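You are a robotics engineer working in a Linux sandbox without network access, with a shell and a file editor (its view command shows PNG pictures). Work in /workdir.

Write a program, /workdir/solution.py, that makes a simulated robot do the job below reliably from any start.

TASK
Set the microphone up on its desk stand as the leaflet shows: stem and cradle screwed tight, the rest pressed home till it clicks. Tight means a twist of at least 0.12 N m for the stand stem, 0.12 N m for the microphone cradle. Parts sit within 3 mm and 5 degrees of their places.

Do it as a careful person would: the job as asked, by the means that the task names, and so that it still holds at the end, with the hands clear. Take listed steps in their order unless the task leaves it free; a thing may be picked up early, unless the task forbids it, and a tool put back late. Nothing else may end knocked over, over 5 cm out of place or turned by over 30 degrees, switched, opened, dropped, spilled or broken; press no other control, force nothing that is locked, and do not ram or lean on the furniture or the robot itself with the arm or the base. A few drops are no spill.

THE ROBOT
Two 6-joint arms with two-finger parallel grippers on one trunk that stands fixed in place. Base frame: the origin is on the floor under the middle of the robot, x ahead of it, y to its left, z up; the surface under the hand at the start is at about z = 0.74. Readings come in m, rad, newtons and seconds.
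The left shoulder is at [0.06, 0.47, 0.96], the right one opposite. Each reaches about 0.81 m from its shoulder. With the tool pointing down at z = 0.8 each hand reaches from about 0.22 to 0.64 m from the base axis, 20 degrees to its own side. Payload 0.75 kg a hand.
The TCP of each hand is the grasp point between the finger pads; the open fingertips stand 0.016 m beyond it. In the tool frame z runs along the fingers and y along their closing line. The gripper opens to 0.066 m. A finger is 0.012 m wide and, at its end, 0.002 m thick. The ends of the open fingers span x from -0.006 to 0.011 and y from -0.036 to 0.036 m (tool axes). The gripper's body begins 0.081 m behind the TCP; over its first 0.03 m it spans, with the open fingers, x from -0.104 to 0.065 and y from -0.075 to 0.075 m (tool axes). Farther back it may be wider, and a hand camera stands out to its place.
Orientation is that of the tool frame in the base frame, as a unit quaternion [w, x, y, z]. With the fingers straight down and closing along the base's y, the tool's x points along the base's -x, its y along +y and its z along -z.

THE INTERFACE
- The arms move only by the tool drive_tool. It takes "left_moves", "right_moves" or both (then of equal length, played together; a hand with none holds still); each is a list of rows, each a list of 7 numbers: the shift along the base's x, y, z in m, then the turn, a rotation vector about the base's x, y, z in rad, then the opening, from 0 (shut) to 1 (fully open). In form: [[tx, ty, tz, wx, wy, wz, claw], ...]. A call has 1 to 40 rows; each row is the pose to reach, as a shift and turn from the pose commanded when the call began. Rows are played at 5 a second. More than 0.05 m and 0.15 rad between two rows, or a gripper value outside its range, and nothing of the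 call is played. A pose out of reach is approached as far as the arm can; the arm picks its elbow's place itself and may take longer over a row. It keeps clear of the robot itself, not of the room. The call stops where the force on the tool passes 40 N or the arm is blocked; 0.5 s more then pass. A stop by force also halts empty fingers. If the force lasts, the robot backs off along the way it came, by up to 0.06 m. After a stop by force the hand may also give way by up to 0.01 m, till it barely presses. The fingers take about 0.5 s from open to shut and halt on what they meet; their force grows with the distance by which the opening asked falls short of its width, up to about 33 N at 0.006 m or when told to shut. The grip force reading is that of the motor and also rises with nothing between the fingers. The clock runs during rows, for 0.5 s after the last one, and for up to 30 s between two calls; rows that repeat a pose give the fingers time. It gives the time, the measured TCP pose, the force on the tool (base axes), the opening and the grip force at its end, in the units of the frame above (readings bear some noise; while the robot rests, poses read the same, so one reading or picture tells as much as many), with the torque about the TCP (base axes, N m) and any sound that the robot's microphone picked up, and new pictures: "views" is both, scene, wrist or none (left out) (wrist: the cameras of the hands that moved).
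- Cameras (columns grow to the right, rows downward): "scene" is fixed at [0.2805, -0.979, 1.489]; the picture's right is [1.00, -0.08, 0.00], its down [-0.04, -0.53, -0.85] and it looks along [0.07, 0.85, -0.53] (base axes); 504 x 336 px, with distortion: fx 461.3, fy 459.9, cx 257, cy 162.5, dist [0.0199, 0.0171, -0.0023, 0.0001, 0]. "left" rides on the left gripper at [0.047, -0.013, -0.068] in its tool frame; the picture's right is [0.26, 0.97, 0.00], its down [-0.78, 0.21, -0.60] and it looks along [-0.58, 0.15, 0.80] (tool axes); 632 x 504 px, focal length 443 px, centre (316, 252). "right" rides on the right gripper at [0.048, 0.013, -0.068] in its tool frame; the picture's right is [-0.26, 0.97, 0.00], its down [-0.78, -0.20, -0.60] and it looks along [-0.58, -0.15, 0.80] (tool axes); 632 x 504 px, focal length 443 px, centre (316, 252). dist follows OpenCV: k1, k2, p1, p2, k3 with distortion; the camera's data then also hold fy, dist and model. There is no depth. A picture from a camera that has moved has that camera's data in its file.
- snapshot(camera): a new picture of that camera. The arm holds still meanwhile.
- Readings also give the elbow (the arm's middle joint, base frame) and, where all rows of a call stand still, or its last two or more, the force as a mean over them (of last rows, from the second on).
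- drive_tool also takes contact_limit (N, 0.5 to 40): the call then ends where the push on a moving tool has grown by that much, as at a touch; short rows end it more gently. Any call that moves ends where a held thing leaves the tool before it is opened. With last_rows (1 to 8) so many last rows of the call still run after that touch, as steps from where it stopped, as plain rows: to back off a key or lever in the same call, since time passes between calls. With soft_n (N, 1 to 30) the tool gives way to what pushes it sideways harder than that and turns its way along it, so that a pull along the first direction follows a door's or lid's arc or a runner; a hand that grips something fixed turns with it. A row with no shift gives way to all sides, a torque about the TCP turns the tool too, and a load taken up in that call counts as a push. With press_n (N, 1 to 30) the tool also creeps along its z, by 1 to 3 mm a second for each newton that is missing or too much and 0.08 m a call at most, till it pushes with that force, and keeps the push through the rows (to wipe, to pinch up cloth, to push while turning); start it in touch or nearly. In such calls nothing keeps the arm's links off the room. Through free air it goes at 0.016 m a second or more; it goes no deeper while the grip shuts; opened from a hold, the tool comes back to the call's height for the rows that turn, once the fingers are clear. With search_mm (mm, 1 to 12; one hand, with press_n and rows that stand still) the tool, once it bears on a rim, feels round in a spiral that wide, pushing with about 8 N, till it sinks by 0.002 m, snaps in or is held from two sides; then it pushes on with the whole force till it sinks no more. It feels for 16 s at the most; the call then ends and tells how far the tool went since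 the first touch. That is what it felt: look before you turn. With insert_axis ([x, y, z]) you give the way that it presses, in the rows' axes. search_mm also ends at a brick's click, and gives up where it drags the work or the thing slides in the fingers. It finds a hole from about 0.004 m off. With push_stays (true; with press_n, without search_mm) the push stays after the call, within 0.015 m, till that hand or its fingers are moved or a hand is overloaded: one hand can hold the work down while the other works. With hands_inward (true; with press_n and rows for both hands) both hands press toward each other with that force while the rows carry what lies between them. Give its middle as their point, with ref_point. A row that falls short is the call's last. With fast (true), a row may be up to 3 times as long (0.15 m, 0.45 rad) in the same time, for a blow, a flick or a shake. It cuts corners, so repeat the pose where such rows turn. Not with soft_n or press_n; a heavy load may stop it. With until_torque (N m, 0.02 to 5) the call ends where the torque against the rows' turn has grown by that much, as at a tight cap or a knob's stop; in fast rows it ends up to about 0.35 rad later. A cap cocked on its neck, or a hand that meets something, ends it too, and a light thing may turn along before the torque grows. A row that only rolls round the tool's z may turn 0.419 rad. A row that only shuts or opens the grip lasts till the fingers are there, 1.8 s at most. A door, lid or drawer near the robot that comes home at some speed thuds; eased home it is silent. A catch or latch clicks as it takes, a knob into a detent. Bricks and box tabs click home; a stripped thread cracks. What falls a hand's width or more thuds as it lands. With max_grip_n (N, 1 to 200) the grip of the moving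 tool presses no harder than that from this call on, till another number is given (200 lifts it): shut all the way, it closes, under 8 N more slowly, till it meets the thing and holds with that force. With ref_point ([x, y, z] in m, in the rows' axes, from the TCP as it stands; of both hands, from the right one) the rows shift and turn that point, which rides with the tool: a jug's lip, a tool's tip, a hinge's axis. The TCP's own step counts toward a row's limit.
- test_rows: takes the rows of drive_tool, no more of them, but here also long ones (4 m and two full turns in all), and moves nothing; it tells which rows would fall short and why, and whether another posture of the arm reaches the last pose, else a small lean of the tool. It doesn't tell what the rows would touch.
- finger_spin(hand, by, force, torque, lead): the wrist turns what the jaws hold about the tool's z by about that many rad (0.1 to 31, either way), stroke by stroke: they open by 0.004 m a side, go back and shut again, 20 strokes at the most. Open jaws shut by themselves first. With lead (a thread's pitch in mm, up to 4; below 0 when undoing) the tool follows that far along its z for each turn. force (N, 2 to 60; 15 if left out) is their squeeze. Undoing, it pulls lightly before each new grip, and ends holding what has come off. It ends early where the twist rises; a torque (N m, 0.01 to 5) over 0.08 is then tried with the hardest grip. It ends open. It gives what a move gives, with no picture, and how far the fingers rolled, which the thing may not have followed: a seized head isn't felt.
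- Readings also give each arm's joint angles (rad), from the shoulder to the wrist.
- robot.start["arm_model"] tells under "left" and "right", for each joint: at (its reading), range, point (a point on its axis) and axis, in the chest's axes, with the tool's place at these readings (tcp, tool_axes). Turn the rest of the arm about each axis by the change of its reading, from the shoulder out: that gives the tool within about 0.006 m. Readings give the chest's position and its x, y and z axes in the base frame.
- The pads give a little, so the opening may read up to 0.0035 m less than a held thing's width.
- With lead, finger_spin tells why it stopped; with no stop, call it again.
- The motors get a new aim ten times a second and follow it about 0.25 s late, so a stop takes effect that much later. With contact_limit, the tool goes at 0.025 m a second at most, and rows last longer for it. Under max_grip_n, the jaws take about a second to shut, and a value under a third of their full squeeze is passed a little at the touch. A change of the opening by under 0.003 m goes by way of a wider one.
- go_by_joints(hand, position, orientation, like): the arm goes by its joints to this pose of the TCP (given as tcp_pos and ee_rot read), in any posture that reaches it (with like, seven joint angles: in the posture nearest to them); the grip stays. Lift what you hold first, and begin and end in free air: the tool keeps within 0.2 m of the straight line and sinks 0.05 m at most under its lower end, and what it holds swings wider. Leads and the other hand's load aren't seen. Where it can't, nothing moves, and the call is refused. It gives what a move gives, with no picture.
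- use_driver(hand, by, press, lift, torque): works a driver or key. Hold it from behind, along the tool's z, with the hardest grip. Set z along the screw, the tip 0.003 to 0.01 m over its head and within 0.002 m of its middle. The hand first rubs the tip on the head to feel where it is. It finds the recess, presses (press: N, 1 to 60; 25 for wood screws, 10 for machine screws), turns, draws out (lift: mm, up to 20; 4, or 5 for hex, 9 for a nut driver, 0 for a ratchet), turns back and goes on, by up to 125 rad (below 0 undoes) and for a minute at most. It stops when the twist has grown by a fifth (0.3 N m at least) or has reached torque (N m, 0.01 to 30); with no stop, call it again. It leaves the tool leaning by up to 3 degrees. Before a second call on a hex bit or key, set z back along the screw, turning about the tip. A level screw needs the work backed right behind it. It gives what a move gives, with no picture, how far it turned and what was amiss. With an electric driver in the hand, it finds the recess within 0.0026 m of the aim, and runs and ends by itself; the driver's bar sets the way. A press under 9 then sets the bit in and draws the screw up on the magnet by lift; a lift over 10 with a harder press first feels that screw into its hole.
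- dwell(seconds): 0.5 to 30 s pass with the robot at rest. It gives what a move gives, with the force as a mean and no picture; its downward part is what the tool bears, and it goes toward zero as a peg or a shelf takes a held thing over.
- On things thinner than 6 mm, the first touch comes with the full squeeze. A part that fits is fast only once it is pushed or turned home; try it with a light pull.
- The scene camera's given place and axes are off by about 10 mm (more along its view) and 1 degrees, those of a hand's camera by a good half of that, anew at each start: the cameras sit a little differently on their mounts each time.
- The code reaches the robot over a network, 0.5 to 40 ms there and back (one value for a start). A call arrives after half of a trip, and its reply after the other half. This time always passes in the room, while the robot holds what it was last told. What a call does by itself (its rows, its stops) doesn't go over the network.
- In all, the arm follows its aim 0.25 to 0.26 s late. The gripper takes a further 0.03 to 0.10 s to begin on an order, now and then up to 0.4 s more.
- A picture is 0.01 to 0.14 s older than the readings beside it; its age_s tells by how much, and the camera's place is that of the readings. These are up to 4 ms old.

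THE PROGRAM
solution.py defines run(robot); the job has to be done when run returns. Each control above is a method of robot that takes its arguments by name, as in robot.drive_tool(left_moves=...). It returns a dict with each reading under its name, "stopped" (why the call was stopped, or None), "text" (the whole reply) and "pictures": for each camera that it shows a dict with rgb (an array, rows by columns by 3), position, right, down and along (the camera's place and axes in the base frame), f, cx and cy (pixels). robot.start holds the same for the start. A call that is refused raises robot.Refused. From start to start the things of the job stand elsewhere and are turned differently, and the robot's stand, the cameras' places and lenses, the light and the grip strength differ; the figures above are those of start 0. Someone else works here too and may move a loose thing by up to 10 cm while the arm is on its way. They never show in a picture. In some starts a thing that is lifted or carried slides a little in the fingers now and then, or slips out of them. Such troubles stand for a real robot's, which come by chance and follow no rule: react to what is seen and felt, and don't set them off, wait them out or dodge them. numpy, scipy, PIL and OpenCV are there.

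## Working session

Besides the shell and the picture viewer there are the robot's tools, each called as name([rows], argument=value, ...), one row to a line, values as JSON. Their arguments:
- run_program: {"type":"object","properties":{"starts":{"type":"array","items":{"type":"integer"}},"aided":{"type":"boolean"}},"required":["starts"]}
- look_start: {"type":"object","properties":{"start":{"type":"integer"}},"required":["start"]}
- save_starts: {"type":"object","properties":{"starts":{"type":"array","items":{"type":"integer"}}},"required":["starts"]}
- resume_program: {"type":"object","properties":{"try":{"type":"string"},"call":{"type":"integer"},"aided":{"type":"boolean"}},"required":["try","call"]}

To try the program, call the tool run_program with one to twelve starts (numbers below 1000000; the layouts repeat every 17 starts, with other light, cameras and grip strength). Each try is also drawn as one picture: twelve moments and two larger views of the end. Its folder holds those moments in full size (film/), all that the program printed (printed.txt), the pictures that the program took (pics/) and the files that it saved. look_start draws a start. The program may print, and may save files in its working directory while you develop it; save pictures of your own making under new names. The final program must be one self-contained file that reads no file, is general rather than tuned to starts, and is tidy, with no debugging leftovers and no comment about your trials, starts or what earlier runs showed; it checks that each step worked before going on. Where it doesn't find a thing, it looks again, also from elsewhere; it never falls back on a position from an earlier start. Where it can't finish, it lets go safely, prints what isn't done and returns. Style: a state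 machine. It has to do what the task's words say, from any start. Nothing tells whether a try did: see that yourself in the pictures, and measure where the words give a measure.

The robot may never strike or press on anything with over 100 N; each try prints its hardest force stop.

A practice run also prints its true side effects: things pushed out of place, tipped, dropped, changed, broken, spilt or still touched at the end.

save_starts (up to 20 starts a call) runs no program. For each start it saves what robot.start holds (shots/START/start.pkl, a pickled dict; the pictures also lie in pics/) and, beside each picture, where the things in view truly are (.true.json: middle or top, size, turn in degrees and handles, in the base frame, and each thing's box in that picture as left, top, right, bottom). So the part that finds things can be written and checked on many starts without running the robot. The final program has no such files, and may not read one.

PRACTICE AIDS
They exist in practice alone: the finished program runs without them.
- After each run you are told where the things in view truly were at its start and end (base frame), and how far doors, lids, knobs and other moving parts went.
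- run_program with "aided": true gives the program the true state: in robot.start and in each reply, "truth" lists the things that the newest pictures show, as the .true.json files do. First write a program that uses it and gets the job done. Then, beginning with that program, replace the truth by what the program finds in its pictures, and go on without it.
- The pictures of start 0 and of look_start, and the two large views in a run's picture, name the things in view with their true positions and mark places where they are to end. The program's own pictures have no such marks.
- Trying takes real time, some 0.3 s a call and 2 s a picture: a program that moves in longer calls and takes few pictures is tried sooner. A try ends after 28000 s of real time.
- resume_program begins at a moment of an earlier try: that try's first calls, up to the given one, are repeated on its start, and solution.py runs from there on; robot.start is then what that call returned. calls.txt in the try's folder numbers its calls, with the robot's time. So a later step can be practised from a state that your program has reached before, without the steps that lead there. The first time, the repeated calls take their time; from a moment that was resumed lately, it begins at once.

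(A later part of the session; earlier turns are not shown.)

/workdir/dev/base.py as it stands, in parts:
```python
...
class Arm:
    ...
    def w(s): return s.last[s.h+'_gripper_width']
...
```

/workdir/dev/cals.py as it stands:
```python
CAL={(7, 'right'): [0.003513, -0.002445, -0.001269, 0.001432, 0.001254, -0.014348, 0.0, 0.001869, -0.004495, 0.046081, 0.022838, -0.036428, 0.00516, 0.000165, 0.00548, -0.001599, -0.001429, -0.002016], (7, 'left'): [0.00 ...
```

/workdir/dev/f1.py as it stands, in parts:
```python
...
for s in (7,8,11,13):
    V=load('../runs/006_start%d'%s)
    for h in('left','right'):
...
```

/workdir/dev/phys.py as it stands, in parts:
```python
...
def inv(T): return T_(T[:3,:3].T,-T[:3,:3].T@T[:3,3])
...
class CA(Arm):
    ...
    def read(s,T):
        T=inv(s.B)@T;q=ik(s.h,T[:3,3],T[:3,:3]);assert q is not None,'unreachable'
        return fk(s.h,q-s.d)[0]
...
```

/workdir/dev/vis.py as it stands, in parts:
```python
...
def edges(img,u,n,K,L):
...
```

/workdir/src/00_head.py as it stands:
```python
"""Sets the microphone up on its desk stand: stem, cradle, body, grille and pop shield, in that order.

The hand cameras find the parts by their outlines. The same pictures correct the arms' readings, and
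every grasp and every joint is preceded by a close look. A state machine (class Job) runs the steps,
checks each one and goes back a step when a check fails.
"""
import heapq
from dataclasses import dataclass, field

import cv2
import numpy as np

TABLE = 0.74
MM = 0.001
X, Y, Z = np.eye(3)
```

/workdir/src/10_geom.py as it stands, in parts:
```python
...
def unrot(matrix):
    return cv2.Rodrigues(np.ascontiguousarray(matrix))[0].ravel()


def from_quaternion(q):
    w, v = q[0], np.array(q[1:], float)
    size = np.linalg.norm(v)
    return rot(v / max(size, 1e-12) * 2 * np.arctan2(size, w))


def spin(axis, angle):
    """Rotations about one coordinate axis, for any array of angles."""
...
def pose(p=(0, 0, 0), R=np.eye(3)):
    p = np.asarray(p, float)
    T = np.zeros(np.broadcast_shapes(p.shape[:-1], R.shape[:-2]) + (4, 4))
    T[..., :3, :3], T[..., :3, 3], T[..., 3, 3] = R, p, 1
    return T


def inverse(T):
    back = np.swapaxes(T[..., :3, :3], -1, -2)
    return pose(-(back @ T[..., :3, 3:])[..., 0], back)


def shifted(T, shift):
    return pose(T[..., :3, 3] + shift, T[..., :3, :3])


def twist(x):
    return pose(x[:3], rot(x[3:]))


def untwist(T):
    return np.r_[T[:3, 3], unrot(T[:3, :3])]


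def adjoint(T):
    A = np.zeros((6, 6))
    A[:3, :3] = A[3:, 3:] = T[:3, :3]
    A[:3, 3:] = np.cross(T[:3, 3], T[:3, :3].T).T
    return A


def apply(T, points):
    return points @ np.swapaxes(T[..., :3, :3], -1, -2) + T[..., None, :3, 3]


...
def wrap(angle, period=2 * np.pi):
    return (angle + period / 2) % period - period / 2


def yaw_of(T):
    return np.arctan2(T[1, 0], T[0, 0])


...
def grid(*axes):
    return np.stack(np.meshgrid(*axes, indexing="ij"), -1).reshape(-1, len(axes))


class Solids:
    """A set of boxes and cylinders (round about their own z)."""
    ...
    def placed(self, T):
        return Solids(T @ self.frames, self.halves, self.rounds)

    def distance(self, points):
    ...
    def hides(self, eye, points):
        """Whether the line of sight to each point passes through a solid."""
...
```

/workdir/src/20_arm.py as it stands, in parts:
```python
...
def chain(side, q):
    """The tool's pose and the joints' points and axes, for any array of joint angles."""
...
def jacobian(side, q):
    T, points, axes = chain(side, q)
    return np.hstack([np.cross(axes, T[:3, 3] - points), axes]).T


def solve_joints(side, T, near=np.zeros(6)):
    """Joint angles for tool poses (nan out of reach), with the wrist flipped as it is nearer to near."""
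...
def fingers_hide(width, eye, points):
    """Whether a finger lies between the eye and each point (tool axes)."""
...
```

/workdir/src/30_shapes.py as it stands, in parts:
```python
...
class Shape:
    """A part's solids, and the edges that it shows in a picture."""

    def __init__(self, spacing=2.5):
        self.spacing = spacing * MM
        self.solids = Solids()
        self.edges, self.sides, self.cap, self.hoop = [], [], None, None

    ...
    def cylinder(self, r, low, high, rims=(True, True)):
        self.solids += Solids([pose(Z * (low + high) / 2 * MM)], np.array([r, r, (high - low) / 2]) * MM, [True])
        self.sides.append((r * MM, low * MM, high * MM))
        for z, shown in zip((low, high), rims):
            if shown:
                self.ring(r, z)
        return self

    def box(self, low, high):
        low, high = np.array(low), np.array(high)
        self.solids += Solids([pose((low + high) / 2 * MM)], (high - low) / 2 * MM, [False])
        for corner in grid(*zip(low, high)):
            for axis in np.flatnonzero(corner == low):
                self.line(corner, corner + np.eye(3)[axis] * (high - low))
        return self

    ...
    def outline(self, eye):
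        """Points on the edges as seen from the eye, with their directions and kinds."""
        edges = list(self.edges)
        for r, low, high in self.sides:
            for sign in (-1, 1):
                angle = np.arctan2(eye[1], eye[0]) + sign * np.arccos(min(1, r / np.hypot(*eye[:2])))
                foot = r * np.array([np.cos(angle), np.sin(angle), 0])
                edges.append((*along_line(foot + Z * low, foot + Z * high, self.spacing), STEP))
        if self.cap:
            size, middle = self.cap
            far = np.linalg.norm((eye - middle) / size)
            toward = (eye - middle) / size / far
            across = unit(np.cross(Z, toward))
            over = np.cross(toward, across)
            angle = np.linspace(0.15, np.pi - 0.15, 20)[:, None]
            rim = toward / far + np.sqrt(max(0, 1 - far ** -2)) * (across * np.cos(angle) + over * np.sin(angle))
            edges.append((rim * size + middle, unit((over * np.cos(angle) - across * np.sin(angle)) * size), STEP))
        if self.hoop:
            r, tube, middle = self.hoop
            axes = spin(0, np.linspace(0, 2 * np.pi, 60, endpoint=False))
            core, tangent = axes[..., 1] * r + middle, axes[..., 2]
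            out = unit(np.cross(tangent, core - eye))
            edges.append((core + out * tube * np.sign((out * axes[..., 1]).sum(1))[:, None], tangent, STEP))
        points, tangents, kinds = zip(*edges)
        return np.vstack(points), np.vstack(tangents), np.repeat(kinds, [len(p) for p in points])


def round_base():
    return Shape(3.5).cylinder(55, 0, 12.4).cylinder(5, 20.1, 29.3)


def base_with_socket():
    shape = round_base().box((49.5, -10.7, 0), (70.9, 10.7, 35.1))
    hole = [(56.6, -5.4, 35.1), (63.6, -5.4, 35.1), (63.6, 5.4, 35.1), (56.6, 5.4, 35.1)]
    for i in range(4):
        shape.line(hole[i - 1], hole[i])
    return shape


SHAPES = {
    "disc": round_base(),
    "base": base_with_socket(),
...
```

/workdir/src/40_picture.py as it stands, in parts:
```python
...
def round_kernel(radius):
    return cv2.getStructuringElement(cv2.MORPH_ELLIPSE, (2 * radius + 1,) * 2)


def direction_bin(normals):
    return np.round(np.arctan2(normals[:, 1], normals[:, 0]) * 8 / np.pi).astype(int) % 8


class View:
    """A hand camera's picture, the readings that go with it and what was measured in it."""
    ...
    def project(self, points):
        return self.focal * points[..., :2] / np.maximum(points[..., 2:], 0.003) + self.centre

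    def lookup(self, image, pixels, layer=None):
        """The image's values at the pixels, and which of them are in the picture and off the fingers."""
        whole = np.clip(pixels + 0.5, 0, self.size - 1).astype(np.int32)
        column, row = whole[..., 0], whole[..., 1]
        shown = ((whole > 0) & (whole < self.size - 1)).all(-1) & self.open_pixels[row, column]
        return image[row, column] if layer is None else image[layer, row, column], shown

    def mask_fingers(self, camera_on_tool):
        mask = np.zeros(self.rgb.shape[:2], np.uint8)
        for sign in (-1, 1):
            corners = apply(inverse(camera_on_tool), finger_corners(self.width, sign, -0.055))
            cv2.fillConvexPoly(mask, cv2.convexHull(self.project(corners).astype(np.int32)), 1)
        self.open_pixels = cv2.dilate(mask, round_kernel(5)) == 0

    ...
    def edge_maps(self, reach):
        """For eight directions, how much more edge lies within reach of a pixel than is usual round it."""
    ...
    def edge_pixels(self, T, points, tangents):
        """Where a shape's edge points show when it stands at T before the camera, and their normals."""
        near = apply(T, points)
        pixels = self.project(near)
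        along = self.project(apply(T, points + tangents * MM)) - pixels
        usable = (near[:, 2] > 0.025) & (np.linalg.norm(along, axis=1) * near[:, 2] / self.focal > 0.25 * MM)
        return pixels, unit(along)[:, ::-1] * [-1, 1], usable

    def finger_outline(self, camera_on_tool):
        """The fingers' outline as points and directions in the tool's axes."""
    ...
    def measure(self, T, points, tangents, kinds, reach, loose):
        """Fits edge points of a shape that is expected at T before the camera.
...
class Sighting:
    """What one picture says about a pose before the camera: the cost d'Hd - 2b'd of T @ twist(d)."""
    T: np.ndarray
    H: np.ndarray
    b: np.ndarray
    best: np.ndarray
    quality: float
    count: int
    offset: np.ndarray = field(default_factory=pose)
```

```bash
cd /workdir/src
cat > 50_world.py <<'E'
# ---------------------------------------------------------------- what is known of the arms and the things

ARM_ERROR = np.r_[4 * MM, 4 * MM, 4 * MM, 0.006, 0.006, 0.01,
                  np.radians([0.8, 0.6, 0.7, 2.5, 1.6, 2.5]),
                  5 * MM, 5 * MM, 7 * MM, 0.008, 0.008, 0.008]
ARM_INDEX = {"left": np.arange(18), "right": np.arange(18, 36)}
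VIEW_ERROR = np.array([0.25 * MM] * 3 + [0.0006] * 3)
SEEN = 0.3


def doubt(across, up=0.1 * MM, lean=0.001, yaw=0.001):
    """How far off a pose may be, along and about its own axes."""
    return np.array([across, across, up, lean, lean, yaw])


@dataclass(eq=False)
class Spot:
    """A pose that a thing kept for a while: in the room, or in the hand on one side."""
    guess: np.ndarray
    index: np.ndarray
    side: str = None


class World:
    """A joint estimate of both arms' errors (stand, joint zeros, camera mount) and of the things' poses."""

    def __init__(self):
        self.x, self.spread = np.zeros(36), np.tile(ARM_ERROR, 2)
        self.views, self.things, self.mounts = [], {}, {}

    def stand(self, side):
        return pose(SHOULDER[side]) @ twist(self.x[ARM_INDEX[side][:6]]) @ pose(-SHOULDER[side])

    def zeros(self, side):
        return self.x[ARM_INDEX[side][6:12]]

    def tool(self, side, q):
        return self.stand(side) @ chain(side, q + self.zeros(side))[0]

    def joints(self, side, T, near=np.zeros(6)):
        return solve_joints(side, inverse(self.stand(side)) @ T, near) - self.zeros(side)

    def mount(self, side):
        return self.mounts[side] @ twist(self.x[ARM_INDEX[side][12:]])

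    def camera(self, view):
        return self.tool(view.side, view.q) @ view.on_tool @ twist(self.x[ARM_INDEX[view.side][12:]])

    def put(self, name, T, spread, side=None):
        """Gives a thing a new spot. What is fixed to it goes along."""
        spot = Spot(T, len(self.x) + np.arange(6), side)
        self.x, self.spread = np.r_[self.x, np.zeros(6)], np.r_[self.spread, spread]
        if name in ("base", "holder") and name in self.things:
            old = self.things[name][0]
            self.things.update({n: (spot, offset) for n, (s, offset) in self.things.items() if s is old})
        self.things[name] = spot, pose()

    def fix(self, name, to, offset):
        self.things[name] = self.things[to][0], offset

    def spot_pose(self, spot):
        return spot.guess @ twist(self.x[spot.index])

    def where(self, name):
        """A thing's pose in the room, or in the tool's axes while it is held."""
        spot, offset = self.things[name]
        return self.spot_pose(spot) @ offset

    def held_by(self, name):
        return self.things[name][0].side

    def solids(self, without=()):
        standing = [name for name in self.things if name not in without and not self.held_by(name)]
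        return sum((SHAPES[name].solids.placed(self.where(name)) for name in standing), Solids())

    def add(self, view):
        self.mounts.setdefault(view.side, view.on_tool)
        view.mask_fingers(self.mount(view.side))
        self.views.append(view)
        return view

    def linearise(self, view, tolerance):
        """A view's share of the normal equations, with the view's own small pose error taken out."""
        side = view.side
        camera, mount, stand = self.camera(view), self.mount(side), self.stand(side)
        _, points, axes = chain(side, view.q + self.zeros(side))
        moves = np.hstack([adjoint(pose(SHOULDER[side])),
                           adjoint(stand) @ np.hstack([np.cross(points, axes), axes]).T, adjoint(camera)])
        spots = list({spot: 0 for spot, _ in view.sightings if spot})
        index = np.concatenate([ARM_INDEX[side]] + [spot.index for spot in spots])
        H = np.diag(np.r_[np.zeros(len(index)), VIEW_ERROR ** -2])
        g = np.zeros(len(H))
        for (spot, _), seen in view.sightings.items():
            J = np.zeros((6, len(H)))
            T = self.spot_pose(spot) @ seen.offset if spot else pose()
            if spot and not spot.side:
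                J[:, :18] = -adjoint(inverse(T)) @ moves
                J[:, -6:] = J[:, 12:18]
                T = inverse(camera) @ T
            else:
                T = inverse(mount) @ T
                J[:, 12:18] = -adjoint(inverse(T))
            if spot:
                first = 18 + 6 * spots.index(spot)
                J[:, first:first + 6] = adjoint(inverse(seen.offset))
            d = untwist(inverse(seen.T) @ T)
            seen.misfit = (d - seen.best) @ seen.H @ (d - seen.best)
            weight = 1 / (1 + seen.misfit / tolerance)
            H += weight * J.T @ seen.H @ J
            g += weight * J.T @ (seen.b - seen.H @ d)
        share = H[:-6, -6:] @ np.linalg.inv(H[-6:, -6:])
        return index, H[:-6, :-6] - share @ H[-6:, :-6], g[:-6] - share @ g[-6:], self.x[index]

    def solve(self, tolerance=60.0):
        H, g = np.diag(self.spread ** -2), -self.x / self.spread ** 2
        for view in self.views:
            if not view.block or np.abs(self.x[view.block[0]] - view.block[3]).max() > 0.001:
                view.block = self.linearise(view, tolerance)
            index, block, pull, at = view.block
            H[np.ix_(index, index)] += block
            g[index] += pull - block @ (self.x[index] - at)
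        self.x = self.x + np.linalg.solve(H, g)

    def before_camera(self, view, name):
        frame = self.mount(view.side) if self.held_by(name) else self.camera(view)
        return inverse(frame) @ self.where(name)

    def sight(self, view, name, T, reach, loose, shape=None):
        """Measures the edges of a thing that is expected at T before the camera, where nothing hides them."""
        shape = shape or SHAPES[name]
        eye, mount = inverse(T)[:3, 3], self.mount(view.side)
        points, tangents, kinds = shape.outline(eye)
        hidden = shape.solids.hides(eye, points) | fingers_hide(view.width, mount[:3, 3], apply(mount @ T, points))
        others = self.solids([name]).placed(inverse(self.camera(view)))
        for other in self.things:
            if other != name and self.held_by(other) == view.side:
                others += SHAPES[other].solids.placed(self.before_camera(view, other))
        hidden |= others.hides(np.zeros(3), apply(T, points))
        return view.measure(T, points[~hidden], tangents[~hidden], kinds[~hidden], reach, loose)

    def follow(self, view, name, T, reaches, loose, shape=None):
        """Pulls a pose before the camera on to the edges in one picture. Returns the last Sighting or None."""
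        seen = None
        for reach in reaches:
            seen = self.sight(view, name, T, reach, loose, shape)
            if not seen:
                break
            T = T @ twist(seen.best)
        return seen

    def observe(self, views, reaches=(5, 4, 3)):
        """Fits all things to the views and updates the estimate."""
        for reach in reaches:
            for view in views:
                view.sightings, view.block = {}, None
                for name, (spot, offset) in self.things.items():
                    if spot.side in (None, view.side):
                        T = self.before_camera(view, name)
                        pixel = np.linalg.norm(T[:3, 3]) / view.focal
                        seen = self.sight(view, name, T, reach, doubt(reach * pixel, reach * pixel, 0.02, 0.05))
                        if seen and seen.quality > SEEN * 0.7:
                            seen.offset = offset
                            view.sightings[spot, name] = seen
            self.solve()

    def quality(self, view, name):
        """How well a thing's edges show in a view just where it is believed to be (None if out of sight)."""
        seen = self.sight(view, name, self.before_camera(view, name), 3, doubt(0.03 * MM, 0.03 * MM, 3e-4, 3e-4))
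        return seen.quality if seen and seen.count >= 25 else None

    def fit_mount(self, views):
        """Finds where a camera sits from the fingers, which stay put in its pictures while all else moves."""
        stack = np.array([view.rgb for view in views])
        light = stack.max((0, 3))
        dark = cv2.morphologyEx(np.uint8(light < 0.55 * np.percentile(light, 75)), cv2.MORPH_OPEN, round_kernel(3))
        plain = np.full_like(stack[0], 200)
        for contour in sorted(cv2.findContours(dark, cv2.RETR_EXTERNAL, cv2.CHAIN_APPROX_SIMPLE)[0],
                              key=cv2.contourArea)[-2:]:
            cv2.fillConvexPoly(plain, cv2.convexHull(contour), (30, 30, 30))
        still = copy.copy(views[-1])
        for image, reaches in ((plain, (70, 50, 30, 20, 10, 6)), (stack.mean(0), (4, 3))):
            still.rgb, still.maps = image, {}
            for reach in reaches:
                mount = self.mount(still.side)
                seen = still.measure(inverse(mount), *still.finger_outline(mount), reach, doubt(0.01, 0.01, 0.01, 0.01))
                still.sightings, still.block = {(None, "fingers"): seen}, self.block_of(still, seen)
E
python - <<'E'
import re
s=open('50_world.py').read()
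i=s.index("        still = copy.copy(views[-1])")
s=s[:i]+'''        still = self.add(copy.copy(views[-1]))
        for image, reaches in ((plain, (70, 50, 30, 20, 10, 6)), (stack.mean(0), (4, 3))):
            still.rgb, still.maps = image, {}
            for reach in reaches:
                mount = self.mount(still.side)
                seen = still.measure(inverse(mount), *still.finger_outline(mount), reach, ARM_ERROR[12:] * 2)
                still.sightings, still.block = {(None, "fingers"): seen}, None
                self.solve(np.inf)
        for view in views:
            view.mask_fingers(self.mount(view.side))
        return seen.quality > SEEN

    def spot_disc(self, view):
        """Looks for the base as a dark disc on the wood, which works while the camera's pose is still rough."""
        step, corner = 0.004, np.array([0.15, -0.5, TABLE + 0.01])
        cells = corner + step * grid(np.arange(150), np.arange(250), [0])
        back = inverse(self.camera(view))
        pixels = view.project(apply(back, cells))
        wood, shown = view.lookup(view.wood(), pixels)
        red = view.lookup(view.rgb[..., 0], pixels)[0]
        dark = ~wood & (red < 0.75 * np.median(red[wood & shown]) if (wood & shown).any() else False)
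        wood, dark, shown = (np.float32(x & shown).reshape(150, 250) for x in (wood, dark, shown))
        radius = np.hypot(*np.mgrid[-20:21, -20:21]) * step
        best, found = 0.6, None
        for scale in (0.86, 0.93, 1.0, 1.07, 1.15):
            score = 1.0
            for image, inner, outer in ((dark, 0.03, 0.052), (wood, 0.058, 0.068)):
                kernel = np.float32((radius > inner * scale) & (radius < outer * scale))
                share = [cv2.filter2D(x, -1, kernel / kernel.sum(), borderType=cv2.BORDER_CONSTANT)
                         for x in (image, shown)]
                score = score * share[0] / np.maximum(share[1], 0.7)
            if score.max() > best:
                best, found = score.max(), back @ pose(cells[score.argmax()] - 0.01 * scale * Z)
                found[:3, 3] /= scale
        if found is None:
            return None
        seen = self.follow(view, "base", found, (10, 8, 6, 4, 3, 3), doubt(0.01, 0.01, 0.03), SHAPES["disc"])
        return seen if seen and seen.quality > 0.45 and seen.count > 50 else None

    def anchor(self, views):
        """A first correction of the arms from the base's disc alone. Returns the views that agree on it."""
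        discs = {view: seen for view in views if (seen := self.spot_disc(view))}
        if len(discs) < 4:
            return []
        middle = np.median([(self.camera(view) @ seen.T)[:3, 3] for view, seen in discs.items()], 0)
        self.put("base", pose([*middle[:2], TABLE]), doubt(0.05))
        for view, seen in discs.items():
            view.sightings = {(self.things["base"][0], "base"): seen}
        for tolerance in (1e4, 3e3, 1e3, 300, 100, 30, 30):
            for view in discs:
                view.block = None
            self.solve(tolerance)
        return [view for view, seen in discs.items() if seen.misfit < 150]

    def scan(self, shape, views, stance, cells, reach):
        """For a shape in a stance at each of the cells, how well the views show its edges."""
        total, count = np.zeros(len(cells)), np.zeros(len(cells))
        tiles = np.round((cells[:, :2] - cells[:, :2].mean(0)) / 0.06) @ [1000, 1]
        for view in views:
            camera = self.camera(view)
            for tile in np.unique(tiles):
                inside = np.flatnonzero(tiles == tile)
                middle = cells[inside].mean(0)
                T = inverse(camera) @ shifted(stance, middle)
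                if (np.abs(view.project(T[:3, 3]) - view.centre) > view.size * 0.8).any():
                    continue
                eye = inverse(T)[:3, 3]
                points, tangents, _ = shape.outline(eye)
                _, normals, usable = view.edge_pixels(T, points, tangents)
                keep = np.flatnonzero(usable & ~shape.solids.hides(eye, points))
                keep = keep[np.linspace(0, len(keep) - 1, min(len(keep), 70)).astype(int)]
                near = np.float32(apply(T, points[keep])) + np.float32((cells[inside] - middle) @ camera[:3, :3])[:, None]
                edge, shown = view.lookup(view.edge_maps(reach), view.project(near), direction_bin(normals[keep]))
                total[inside] += (edge * shown).sum(1) / max(len(keep), 1) / 100
                count[inside] += shown.sum(1) / max(len(keep), 1)
        return total / (count + 0.15 * len(views))

    def search(self, shape, views, stances, middle, span, step=0.003, reach=3, apart=()):
        """The best pose of a shape within span of the middle, off the things named apart, and its score."""
        cells = middle * [1, 1, 0] + grid(*(np.arange(-s, s + 1e-6, step) for s in span), [TABLE])
        taken = self.solids([name for name in self.things if name not in apart])
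        cells = cells[taken.distance(cells + 0.01 * Z) > 0.008]
        scores = np.array([self.scan(shape, views, stance, cells, reach) for stance in stances])
        i, j = np.unravel_index(scores.argmax(), scores.shape)
        return shifted(stances[i], cells[j]), scores[i, j]
'''
open('50_world.py','w').write(s)
s=open('00_head.py').read().replace("import heapq","import copy\nimport heapq");open('00_head.py','w').write(s)
s=open('40_picture.py').read().replace("    count: int\n","    count: int\n    misfit: float = 0.0\n");open('40_picture.py','w').write(s)
E
cd ../dev; cat > lib.py <<'E'
import glob,pickle,time,sys,json
exec(''.join(open(f).read()+'\n' for f in sorted(glob.glob('/workdir/src/[0-7]*.py'))))
np.set_printoptions(precision=4, suppress=True, linewidth=170)
NAMES={'stand stem':'stem','microphone body':'body','mesh grille':'grille','microphone cradle':'cradle','stand base':'base','shield holder':'holder','pop shield':'shield'}
def fused(side,r):
    q=np.delete(r[side+'_joint angles'],2)*JOINT_SIGN[side];T=chain(side,q)[0];W=np.array([3.]*3+[1.]*3)
    e=np.r_[r[side+'_tcp_pos']-T[:3,3],unrot(from_quaternion(r[side+'_ee_rot'])@T[:3,:3].T)];J=jacobian(side,q)*W[:,None]
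    return q+np.linalg.solve(J.T@J+np.eye(6),J.T@(W*e))
def load(run):
    V=[]
    for r in pickle.load(open(run+'/log.pkl','rb')):
        for c,p in (r.get('pictures') or {}).items():
            if c=='scene': continue
            st=r.get('_last',r);v=View(c,p,fused(c,st),st[c+'_gripper_width']);v.truth=r.get('truth');V.append(v)
    return V
def true_poses(things):
    P={}
    for t in things:
        n=NAMES.get(t['name'])
        if not n: continue
        R=rot([0,0,np.radians(t['yaw'])]);p=np.array([*t['centre'][:2],0.74])
        if n=='base': p-=R@[0.008,0,0]
        P[n]=pose(p,R)
    return P
def shot_truth(s):
    P={}
    for f in glob.glob('/workdir/shots/%d/pics/*.true.json'%(s%17)):
        j=json.load(open(f));P.update(true_poses(j if isinstance(j,list) else j['things']))
    return P
def draw(w,v,names=None,sc=1,up=True):
    im=cv2.resize((255*(v.rgb[...,::-1]/255.)**.7).astype(np.uint8),None,fx=sc,fy=sc,interpolation=cv2.INTER_CUBIC);m=w.mount(v.side)
    for n in names or w.things:
        if w.held_by(n) not in(None,v.side): continue
        T=w.before_camera(v,n);eye=inverse(T)[:3,3];p,t,k=SHAPES[n].outline(eye);h=SHAPES[n].solids.hides(eye,p)|fingers_hide(v.width,m[:3,3],apply(m@T,p))
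        for u in v.project(apply(T,p[~h])):
            if (abs(u)<2000).all(): cv2.circle(im,tuple(((u+.5)*sc).astype(int).tolist()),0 if sc<2 else 1,(0,255,0),-1)
    return np.ascontiguousarray(im[::-1,::-1]) if up else im
def tile(ims,cols,out,sc=1):
    ims=ims+[0*ims[0]]*(-len(ims)%cols)
    cv2.imwrite(out,cv2.resize(np.vstack([np.hstack(ims[i:i+cols]) for i in range(0,len(ims),cols)]),None,fx=sc,fy=sc,interpolation=cv2.INTER_AREA))
E
cat > v1.py <<'E'
from lib import *
exec(open('cals.py').read())
for s in (7,8,11,13):
    V=load('../runs/006_start%d'%s);TP=shot_truth(s);w=World();t0=time.time()
    V=[v for h in SHOULDER for v in [v for v in V if v.side==h][1::5][:7]]
    for v in V: w.add(v)
    for h in SHOULDER: print(w.fit_mount([v for v in V if v.side==h]),(w.x[ARM_INDEX[h][12:]]-CAL[s,h][12:])*1e3)
    ok=w.anchor(V);print(s,len(V),len(ok),[round(x.misfit) for v in V for x in v.sightings.values()],(w.where('base')-TP['base'])[:2,3]*1e3,time.time()-t0)
    b=w.where('base')[:3,3]
    T,sc=w.search(SHAPES['base'],V,pose(R=spin(2,np.arange(0,6.28,.1))),b,(0,0));print('base yaw',np.degrees(yaw_of(T)),sc)
    w.put('base',T,doubt(.01,yaw=.1));w.observe(V)
    for n in('rod','cradle','grille','body','stem'):
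        T,sc=w.search(SHAPES[n],V,[pose()],b,(.24,.33),.004,3,list(w.things));m='shield' if n=='rod' else n
        print(n,(T-TP[m])[:2,3]*1e3,round(sc,3),round(time.time()-t0,1))
        if n=='rod':
            T,sc=w.search(SHAPES['shield'],V,pose(R=spin(2,np.arange(0,3.14,.05))),T[:3,3],(.002,.002),.002);print('shield',np.degrees(wrap(yaw_of(T)-yaw_of(TP[m]),np.pi)),sc)
            w.put('holder',T,doubt(.01,yaw=.1));w.fix('shield','holder',pose())
        else: w.put(n,T,doubt(.01))
        if n!='body':w.observe(V,(4,))
    w.observe(V,(4,3))
    for n in w.things: print('  ',n,(w.where(n)-TP[n])[:2,3]*1e3,np.round([w.quality(v,n) or 0 for v in V],2))
    for h in SHOULDER: print(np.degrees(w.zeros(h)*JOINT_SIGN[h]-CAL[s,h][6:12]))
    print(time.time()-t0)
E
export OMP_NUM_THREADS=1 OPENBLAS_NUM_THREADS=1; python v1.py
```

```text
True [-1.0611  0.431  -0.023  -0.0303  4.5316 -0.6237]
True [-0.7559 -0.3159  0.7759  0.9809 -3.9358  4.8085]
7 14 7 [0, 1, 1, 1, 16, 57, 66] [-6.2652 -3.1577] 1.272831916809082
base yaw -90.70983628851309 0.43175090252707593
rod [-4.2652 -0.1577] 0.364 4.3
shield -0.030973265985974614 0.33355960264900664
cradle [-5.2652  0.8423] 0.4 6.7
grille [-1.2652 -0.1577] 0.267 8.6
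body [-1.2652  2.8423] 0.279 10.8
stem [-2.2652  2.8423] 0.275 12.7
   base [-2.1645  1.5575] [0.56 0.54 0.6  0.55 0.54 0.54 0.5  0.55 0.54 0.56 0.49 0.53 0.52 0.56]
   holder [-2.4005  1.8904] [0.63 0.6  0.6  0.   0.59 0.57 0.65 0.59 0.51 0.52 0.47 0.52 0.54 0.51]
   shield [-2.4005  1.8904] [0.46 0.57 0.8  0.   0.73 0.45 0.   0.73 0.67 0.56 0.61 0.6  0.66 0.62]
   cradle [-2.4004  2.0591] [0.   0.49 0.49 0.31 0.49 0.   0.48 0.5  0.51 0.46 0.49 0.46 0.   0.5 ]
   grille [-2.7054  1.25  ] [0.48 0.36 0.32 0.26 0.33 0.33 0.4  0.4  0.   0.23 0.35 0.32 0.48 0.35]
   body [-2.7039  1.4355] [0.33 0.4  0.41 0.35 0.   0.38 0.31 0.4  0.53 0.48 0.   0.5  0.53 0.56]
   stem [-1.9393  1.4522] [0.45 0.   0.   0.39 0.44 0.44 0.39 0.48 0.   0.44 0.39 0.46 0.   0.46]
[-0.3131 -0.2047  0.2442 -0.0576 -0.2753 -0.0313]
[-0.5844  0.0587 -0.0656  0.0393 -0.0176 -0.524 ]
13.74188494682312
True [-0.4263 -0.4339 -1.4635 -2.671   5.8757 -5.1273]
True [ 0.0764 -0.1605 -0.122  -0.8843  0.0629 -0.0224]
8 14 9 [38, 12, 47, 17, 93, 36, 2, 3, 6] [-0.0506  0.4802] 1.2515277862548828
base yaw -90.70983628851309 0.3988670829616413
rod [ 1.9494 -4.5198] 0.398 4.1
shield 2.239448782705825 0.3387591240875912
cradle [-3.0506 -2.5198] 0.368 6.4
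grille [ 0.9494 -3.5198] 0.311 8.1
body [ 0.9494 -3.5198] 0.295 10.1
stem [-3.0506 -3.5198] 0.361 12.0
   base [-1.2397 -4.0518] [0.59 0.59 0.58 0.59 0.59 0.64 0.6  0.56 0.57 0.56 0.49 0.57 0.59 0.59]
   holder [-0.4496 -5.0597] [0.62 0.53 0.54 0.53 0.63 0.58 0.59 0.58 0.51 0.52 0.   0.5  0.51 0.53]
   shield [-0.4496 -5.0597] [0.   0.68 0.33 0.68 0.   0.51 0.   0.76 0.74 0.66 0.   0.62 0.67 0.65]
   cradle [-2.2744 -3.5163] [0.36 0.44 0.32 0.41 0.44 0.42 0.54 0.51 0.47 0.5  0.46 0.42 0.44 0.45]
   grille [-1.3581 -4.8132] [0.53 0.57 0.38 0.59 0.61 0.49 0.48 0.45 0.49 0.46 0.32 0.46 0.47 0.47]
   body [-0.8192 -3.6422] [0.42 0.   0.41 0.49 0.45 0.42 0.42 0.51 0.52 0.52 0.46 0.52 0.   0.54]
   stem [-2.6482 -4.7597] [0.56 0.51 0.51 0.52 0.55 0.56 0.52 0.39 0.5  0.4  0.46 0.5  0.52 0.53]
[ 0.2039  0.1014 -0.0099  0.007   0.0055 -0.3561]
[ 0.1199  0.1662  0.0368  0.0437 -0.0927  0.0604]
12.987796068191528
True [-0.2125  1.0653  0.1415 -0.2526  2.2338  0.6256]
True [-0.2711  0.0277  1.025  -0.3682 -0.1377  2.3773]
11 14 7 [2, 2, 2, 34, 2, 3, 74] [ 4.9836 -2.297 ] 1.2467491626739502
base yaw -90.70983628851309 0.41402504472271917
rod [5.9836 1.703 ] 0.341 4.2
shield 4.616916490555204 0.3249136276391555
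cradle [ 4.9836 -1.297 ] 0.385 6.5
grille [5.9836 0.703 ] 0.294 8.4
body [ 4.9836 -2.297 ] 0.257 10.5
stem [ 4.9836 -2.297 ] 0.266 12.3
   base [ 4.2528 -0.6072] [0.48 0.42 0.51 0.48 0.5  0.51 0.52 0.51 0.52 0.45 0.55 0.4  0.46 0.48]
   holder [ 4.6328 -0.14  ] [0.   0.38 0.46 0.42 0.42 0.55 0.49 0.5  0.53 0.46 0.47 0.52 0.38 0.53]
   shield [ 4.6328 -0.14  ] [0.   0.   0.   0.43 0.39 0.72 0.   0.52 0.68 0.59 0.54 0.   0.47 0.54]
   cradle [ 4.1165 -1.2551] [0.49 0.49 0.45 0.   0.48 0.49 0.51 0.46 0.47 0.   0.39 0.   0.45 0.36]
   grille [ 4.2733 -1.1816] [0.52 0.   0.48 0.47 0.51 0.51 0.49 0.52 0.34 0.4  0.48 0.41 0.53 0.38]
   body [ 3.4803 -1.4026] [0.42 0.38 0.4  0.4  0.37 0.   0.37 0.42 0.32 0.33 0.36 0.35 0.   0.43]
   stem [ 3.3331 -1.5888] [0.   0.35 0.   0.33 0.   0.36 0.39 0.34 0.   0.   0.39 0.   0.36 0.49]
[-0.0525  0.015   0.0497 -0.0361 -0.0939  0.0682]
[ 0.4088  0.0847  0.0073 -0.0442 -0.2038 -0.029 ]
13.24957823753357
True [-0.2093  0.9781  0.4986  0.4986  2.8898  0.9837]
True [-0.0155  0.1571  0.0111 -0.7801 -1.8551 -1.7151]
13 14 6 [74, 17, 30, 43, 55, 67] [-6.7212 -9.6139] 1.2276713848114014
base yaw -90.70983628851309 0.390479262672811
rod [ 0.2788 -4.6139] 0.409 4.3
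shield -3.3013953146777117 0.34442680776014106
cradle [-1.7212 -1.6139] 0.37 6.8
grille [ 0.2788 -2.6139] 0.325 8.7
body [-2.7212 -3.6139] 0.236 11.0
stem [-3.7212 -1.6139] 0.305 13.1
   base [-1.0246 -2.8277] [0.5  0.51 0.57 0.57 0.53 0.55 0.52 0.53 0.44 0.46 0.58 0.43 0.6  0.51]
   holder [-0.1176 -3.0339] [0.42 0.   0.52 0.54 0.47 0.53 0.   0.47 0.53 0.   0.54 0.53 0.57 0.58]
   shield [-0.1176 -3.0339] [0.66 0.   0.67 0.52 0.66 0.61 0.   0.58 0.   0.   0.73 0.53 0.7  0.55]
   cradle [-2.6695 -2.4135] [0.4  0.5  0.46 0.   0.36 0.49 0.47 0.29 0.48 0.51 0.   0.29 0.43 0.37]
   grille [ 0.0221 -2.3846] [0.34 0.45 0.44 0.31 0.   0.47 0.37 0.53 0.5  0.51 0.5  0.54 0.48 0.44]
   body [-1.8117 -4.4312] [0.52 0.56 0.   0.56 0.   0.   0.51 0.33 0.   0.   0.   0.   0.   0.  ]
   stem [-2.9305 -3.0143] [0.51 0.45 0.53 0.45 0.37 0.   0.48 0.42 0.33 0.41 0.   0.25 0.58 0.31]
[ 0.6453  0.0689  0.2481 -0.0814 -0.2628  0.0098]
[ 0.2284  0.0543 -0.0196  0.1264 -0.1781  0.0365]
14.130961656570435
```

```bash
cd /workdir/dev; cat > v2.py <<'E'
from lib import *
exec(open('cals.py').read())
ims=[]
for s in (7,13):
    V=load('../runs/006_start%d'%s);TP=shot_truth(s);w=World();t0=time.time()
    V=[v for h in SHOULDER for v in [v for v in V if v.side==h][1::5][:7]]
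    for v in V: w.add(v)
    for h in SHOULDER: w.fit_mount([v for v in V if v.side==h])
    f=w.follow
    def ff(view,name,T,*a):
        r=f(view,name,T,*a);print(s,r and (round(r.quality,2),r.count,((r.T-T)[:3,3]*1e3).round(1)));return r
    w.follow=ff
    for v in V:
        r=w.spot_disc(v)
        if not r:
            print(' miss');im=v.rgb[...,::-1].copy();im[v.wood()&v.open_pixels,1]=255;ims.append(im)
tile(ims[:12],4,'../m1.png',.5)
E
export OMP_NUM_THREADS=1 OPENBLAS_NUM_THREADS=1; python v2.py
```

```text
7 (np.float64(0.53), 172, array([ 0.6,  0.8, 20.3]))
7 (np.float64(0.52), 174, array([-5. , -0.1, 19.9]))
7 (np.float64(0.57), 174, array([ 0.4,  3.7, 21.9]))
7 (np.float64(0.52), 172, array([-2.4,  3.8, 15.6]))
7 (np.float64(0.32), 170, array([2.4, 0.5, 8.5]))
 miss
7 (np.float64(0.4), 136, array([ 5.8,  2.3, 20.4]))
 miss
7 (np.float64(0.44), 174, array([ 0.6,  6.7, 30.4]))
 miss
7 (np.float64(0.58), 175, array([ 5. ,  4. , 37.4]))
7 (np.float64(0.45), 170, array([-2. , -1.8,  7.9]))
7 (np.float64(0.43), 171, array([-3. ,  3.3, 18.6]))
 miss
7 (np.float64(0.45), 167, array([ 4. ,  2.4, 19. ]))
7 (np.float64(0.44), 171, array([-1.8,  7. , 24.8]))
 miss
7 (np.float64(0.45), 151, array([-2.5, -1. ,  7.8]))
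 miss
7 (np.float64(0.37), 174, array([2.3, 0.7, 8.5]))
 miss
13 (np.float64(0.46), 171, array([-2.8, -1.1,  7.2]))
13 (np.float64(0.22), 127, array([ -0.8,  -6. , -16.8]))
 miss
13 (np.float64(0.41), 169, array([0.9, 0.2, 6.6]))
 miss
13 (np.float64(0.4), 170, array([-2.9, -0.3,  5.5]))
 miss
13 (np.float64(0.29), 173, array([ 4.5, -1. , 16. ]))
 miss
13 (np.float64(0.29), 173, array([ 2.1, -0.4, -1.1]))
 miss
13 (np.float64(0.54), 173, array([-3.1,  1.3,  6.4]))
13 (np.float64(0.52), 170, array([-0.7,  3.3, 17.7]))
13 (np.float64(0.58), 173, array([-2. , -3.8, 32.7]))
13 (np.float64(0.46), 134, array([-4.7,  0.9, 30.8]))
13 (np.float64(0.45), 161, array([-2.8, -1.9, 21. ]))
 miss
13 (np.float64(0.45), 167, array([ 3.3, -3. , 24.4]))
 miss
13 (np.float64(0.46), 173, array([ 3.8,  0.1, 32.4]))
13 (np.float64(0.38), 174, array([ 1.2,  0.1, 28.6]))
 miss
```

View /workdir/m1.png

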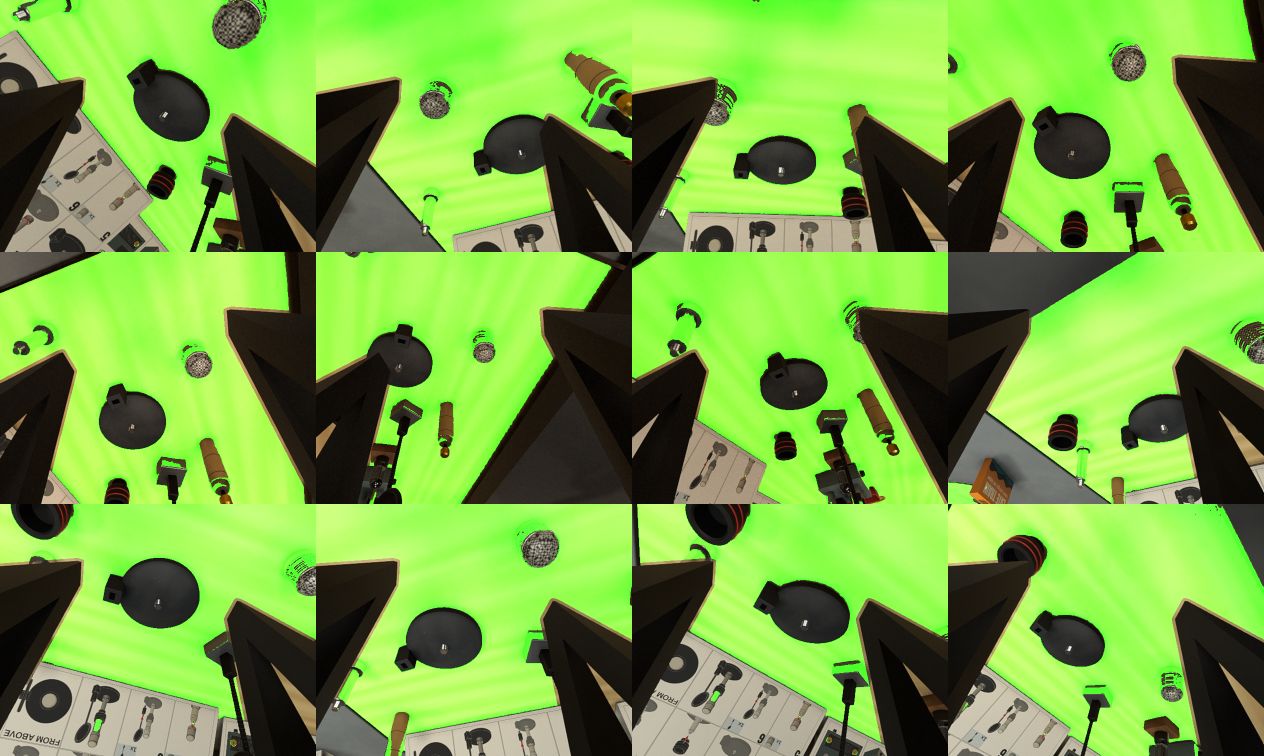

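```bash
cd /workdir/src; python - <<'E'
s=open('30_shapes.py').read()
s=s.replace('''    def __init__(self, spacing=2.5):
        self.spacing = spacing * MM
''','''    def __init__(self, spacing=2.5, silhouette=False):
        self.spacing, self.silhouette = spacing * MM, silhouette
''')
s=s.replace('''        """Points on the edges as seen from the eye, with their directions and kinds."""''','''        """Points on the edges that the eye can see, with their directions and kinds."""''')
s=s.replace('''        return np.vstack(points), np.vstack(tangents), np.repeat(kinds, [len(p) for p in points])
''','''        points, tangents, kinds = np.vstack(points), np.vstack(tangents), np.repeat(kinds, [len(p) for p in points])
        seen = ~self.solids.hides(eye, 2 * points - eye if self.silhouette else points)
        return points[seen], tangents[seen], kinds[seen]
''')
i=s.index('def round_base');j=s.index('    hole = [')
s=s[:i]+'''def base_shape():
    shape = Shape(3.5).cylinder(55, 0, 12.4).cylinder(5, 20.1, 29.3).box((49.5, -10.7, 0), (70.9, 10.7, 35.1))
'''+s[j:]
s=s.replace('"disc": round_base(),','"disc": Shape(3.5, silhouette=True).cylinder(55, 0, 12.4),').replace('base_with_socket()','base_shape()')
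open('30_shapes.py','w').write(s)
s=open('50_world.py').read()
s=s.replace("hidden = shape.solids.hides(eye, points) | fingers_hide(","hidden = fingers_hide(")
s=s.replace('''                eye = inverse(T)[:3, 3]
                points, tangents, _ = shape.outline(eye)
''','''                points, tangents, _ = shape.outline(inverse(T)[:3, 3])
''').replace("np.flatnonzero(usable & ~shape.solids.hides(eye, points))","np.flatnonzero(usable)")
s=s.replace("((dark, 0.03, 0.052), (wood, 0.058, 0.068))","((dark, 0.035, 0.055), (wood, 0.061, 0.07))").replace("cells[score.argmax()] - 0.01 * scale * Z","cells[score.argmax()] - 0.006 * scale * Z").replace("TABLE + 0.01])\n        cells = corner","TABLE + 0.006])\n        cells = corner").replace("seen.quality > 0.45 and seen.count > 50","seen.quality > 0.5 and seen.count > 50")
open('50_world.py','w').write(s)
E
cd ../dev; export OMP_NUM_THREADS=1 OPENBLAS_NUM_THREADS=1; python v2.py | tr '\n' ' ' | sed 's/np.float64//g; s/array//g'; python v1.py | grep -v '^  \|True'
```

```text
7 ((0.79), 112, ([-0.4,  0.4, -5.9])) 7 ((0.73), 112, ([-1. , -2.2, 16.8])) 7 ((0.61), 112, ([ 1.3,  1.4, 20.4])) 7 ((0.69), 111, ([ 1.3,  1. , 13.4])) 7 ((0.46), 110, ([2.5, 2.3, 4. ]))  miss 7 ((0.7), 78, ([ 1.6,  3. , 16.8])) 7 ((0.62), 110, ([-0.2,  2.2, 17.7])) 7 ((0.61), 112, ([ 4.2,  0.3, 32.2])) 7 ((0.79), 111, ([2.1, 0.7, 8. ])) 7 ((0.76), 110, ([-0.1,  3.9, 18.6])) 7 ((0.74), 111, ([ 3.7, -0.4, 17.3])) 7 ((0.78), 111, ([ 3.1,  0.1, -1.7])) 7 ((0.77), 89, ([-3.2,  1.6,  5.9])) 7 ((0.7), 110, ([-0.2, -1. ,  6.9])) 13 ((0.78), 112, ([ 0.5, -0.4,  2.6])) 13 ((0.62), 77, ([ 7. , -0.9,  6.2])) 13 ((0.74), 111, ([ 1.8, -0.2,  2.8])) 13 ((0.78), 111, ([-0.9, -1.7,  0.5])) 13 ((0.42), 111, ([1.6, 0.8, 1.6]))  miss 13 ((0.66), 110, ([-1.1,  3.7, 25.6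])) 13 ((0.78), 112, ([0.6, 0.6, 4.4])) 13 ((0.81), 111, ([-0.5, -1.6, 13.5])) 13 ((0.79), 111, ([ 2.2, -0.6,  4.2])) 13 ((0.78), 80, ([-0.2, -0.5,  6.8])) 13 ((0.79), 100, ([-0.8, -3.2, 15.9])) 13 ((0.78), 111, ([-0.4, -2.8,  0.7])) 13 ((0.75), 111, ([ 5.2, -0.4,  5.7])) 13 ((0.7), 111, ([ 2.5,  1.1, 32.5])) 7 14 13 [3, 2, 2, 4, 1, 8, 3, 6, 3, 4, 2, 3, 0] [1.7641 2.0171] 1.2758665084838867
base yaw -90.70983628851309 0.43302619692863603
rod [-4.2359  1.0171] 0.343 4.4
shield 5.698604685322288 0.3321368948247079
cradle [-1.2359  2.0171] 0.405 6.8
grille [-1.2359  1.0171] 0.289 8.6
body [-1.2359  0.0171] 0.277 10.7
stem [-2.2359  0.0171] 0.287 12.6
[-0.3291 -0.2368  0.2305 -0.045  -0.2185 -0.0344]
[-0.5811  0.0667 -0.0825  0.0472  0.0059 -0.5449]
13.540517807006836
8 14 13 [3, 6, 2, 3, 2, 2, 7, 6, 1, 15, 1, 2, 1] [ 3.1442 -6.3188] 1.1889591217041016
base yaw -90.70983628851309 0.44067144136078784
rod [ 1.1442 -7.3188] 0.401 4.0
shield 2.239448782705825 0.3420733944954129
cradle [-3.8558 -5.3188] 0.37 6.2
grille [ 0.1442 -6.3188] 0.344 7.9
body [ 0.1442 -6.3188] 0.308 10.0
stem [-3.8558 -6.3188] 0.37 11.8
[ 0.2493  0.1073 -0.0164  0.0065  0.0061 -0.3579]
[ 0.059   0.1431  0.0424  0.0512 -0.0939  0.0326]
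12.776641130447388
11 14 14 [8, 9, 4, 8, 8, 1, 2, 9, 2, 7, 5, 6, 13, 13] [ 8.9609 -0.5123] 1.225085735321045
base yaw -90.70983628851309 0.41417710196779955
rod [ 5.9609 -0.5123] 0.371 4.4
shield -1.112661460753059 0.32519924098671726
cradle [ 4.9609 -3.5123] 0.375 6.9
grille [ 5.9609 -1.5123] 0.304 8.8
body [ 0.9609 -0.5123] 0.249 11.0
stem [ 0.9609 -0.5123] 0.247 13.0
[-0.0269  0.0118  0.0468 -0.0372 -0.0915  0.0643]
[ 0.3857  0.0791  0.007  -0.0452 -0.2018 -0.0255]
14.032167196273804
13 14 13 [4, 3, 4, 2, 4, 4, 3, 16, 10, 1, 10, 5, 3] [ 5.081  -1.9232] 1.250950813293457
base yaw -90.70983628851309 0.4415123739688359
rod [ 4.081  -0.9232] 0.411 4.4
shield -3.3013953146777117 0.3383362831858407
cradle [-1.919  -1.9232] 0.384 6.8
grille [ 0.081  -2.9232] 0.295 8.8
body [-2.919  -3.9232] 0.234 11.2
stem [-3.919  -1.9232] 0.302 13.3
[ 0.6304  0.0742  0.2451 -0.0816 -0.2642  0.0054]
[ 0.2422  0.0585 -0.0222  0.127  -0.1769  0.0401]
14.285809516906738
```

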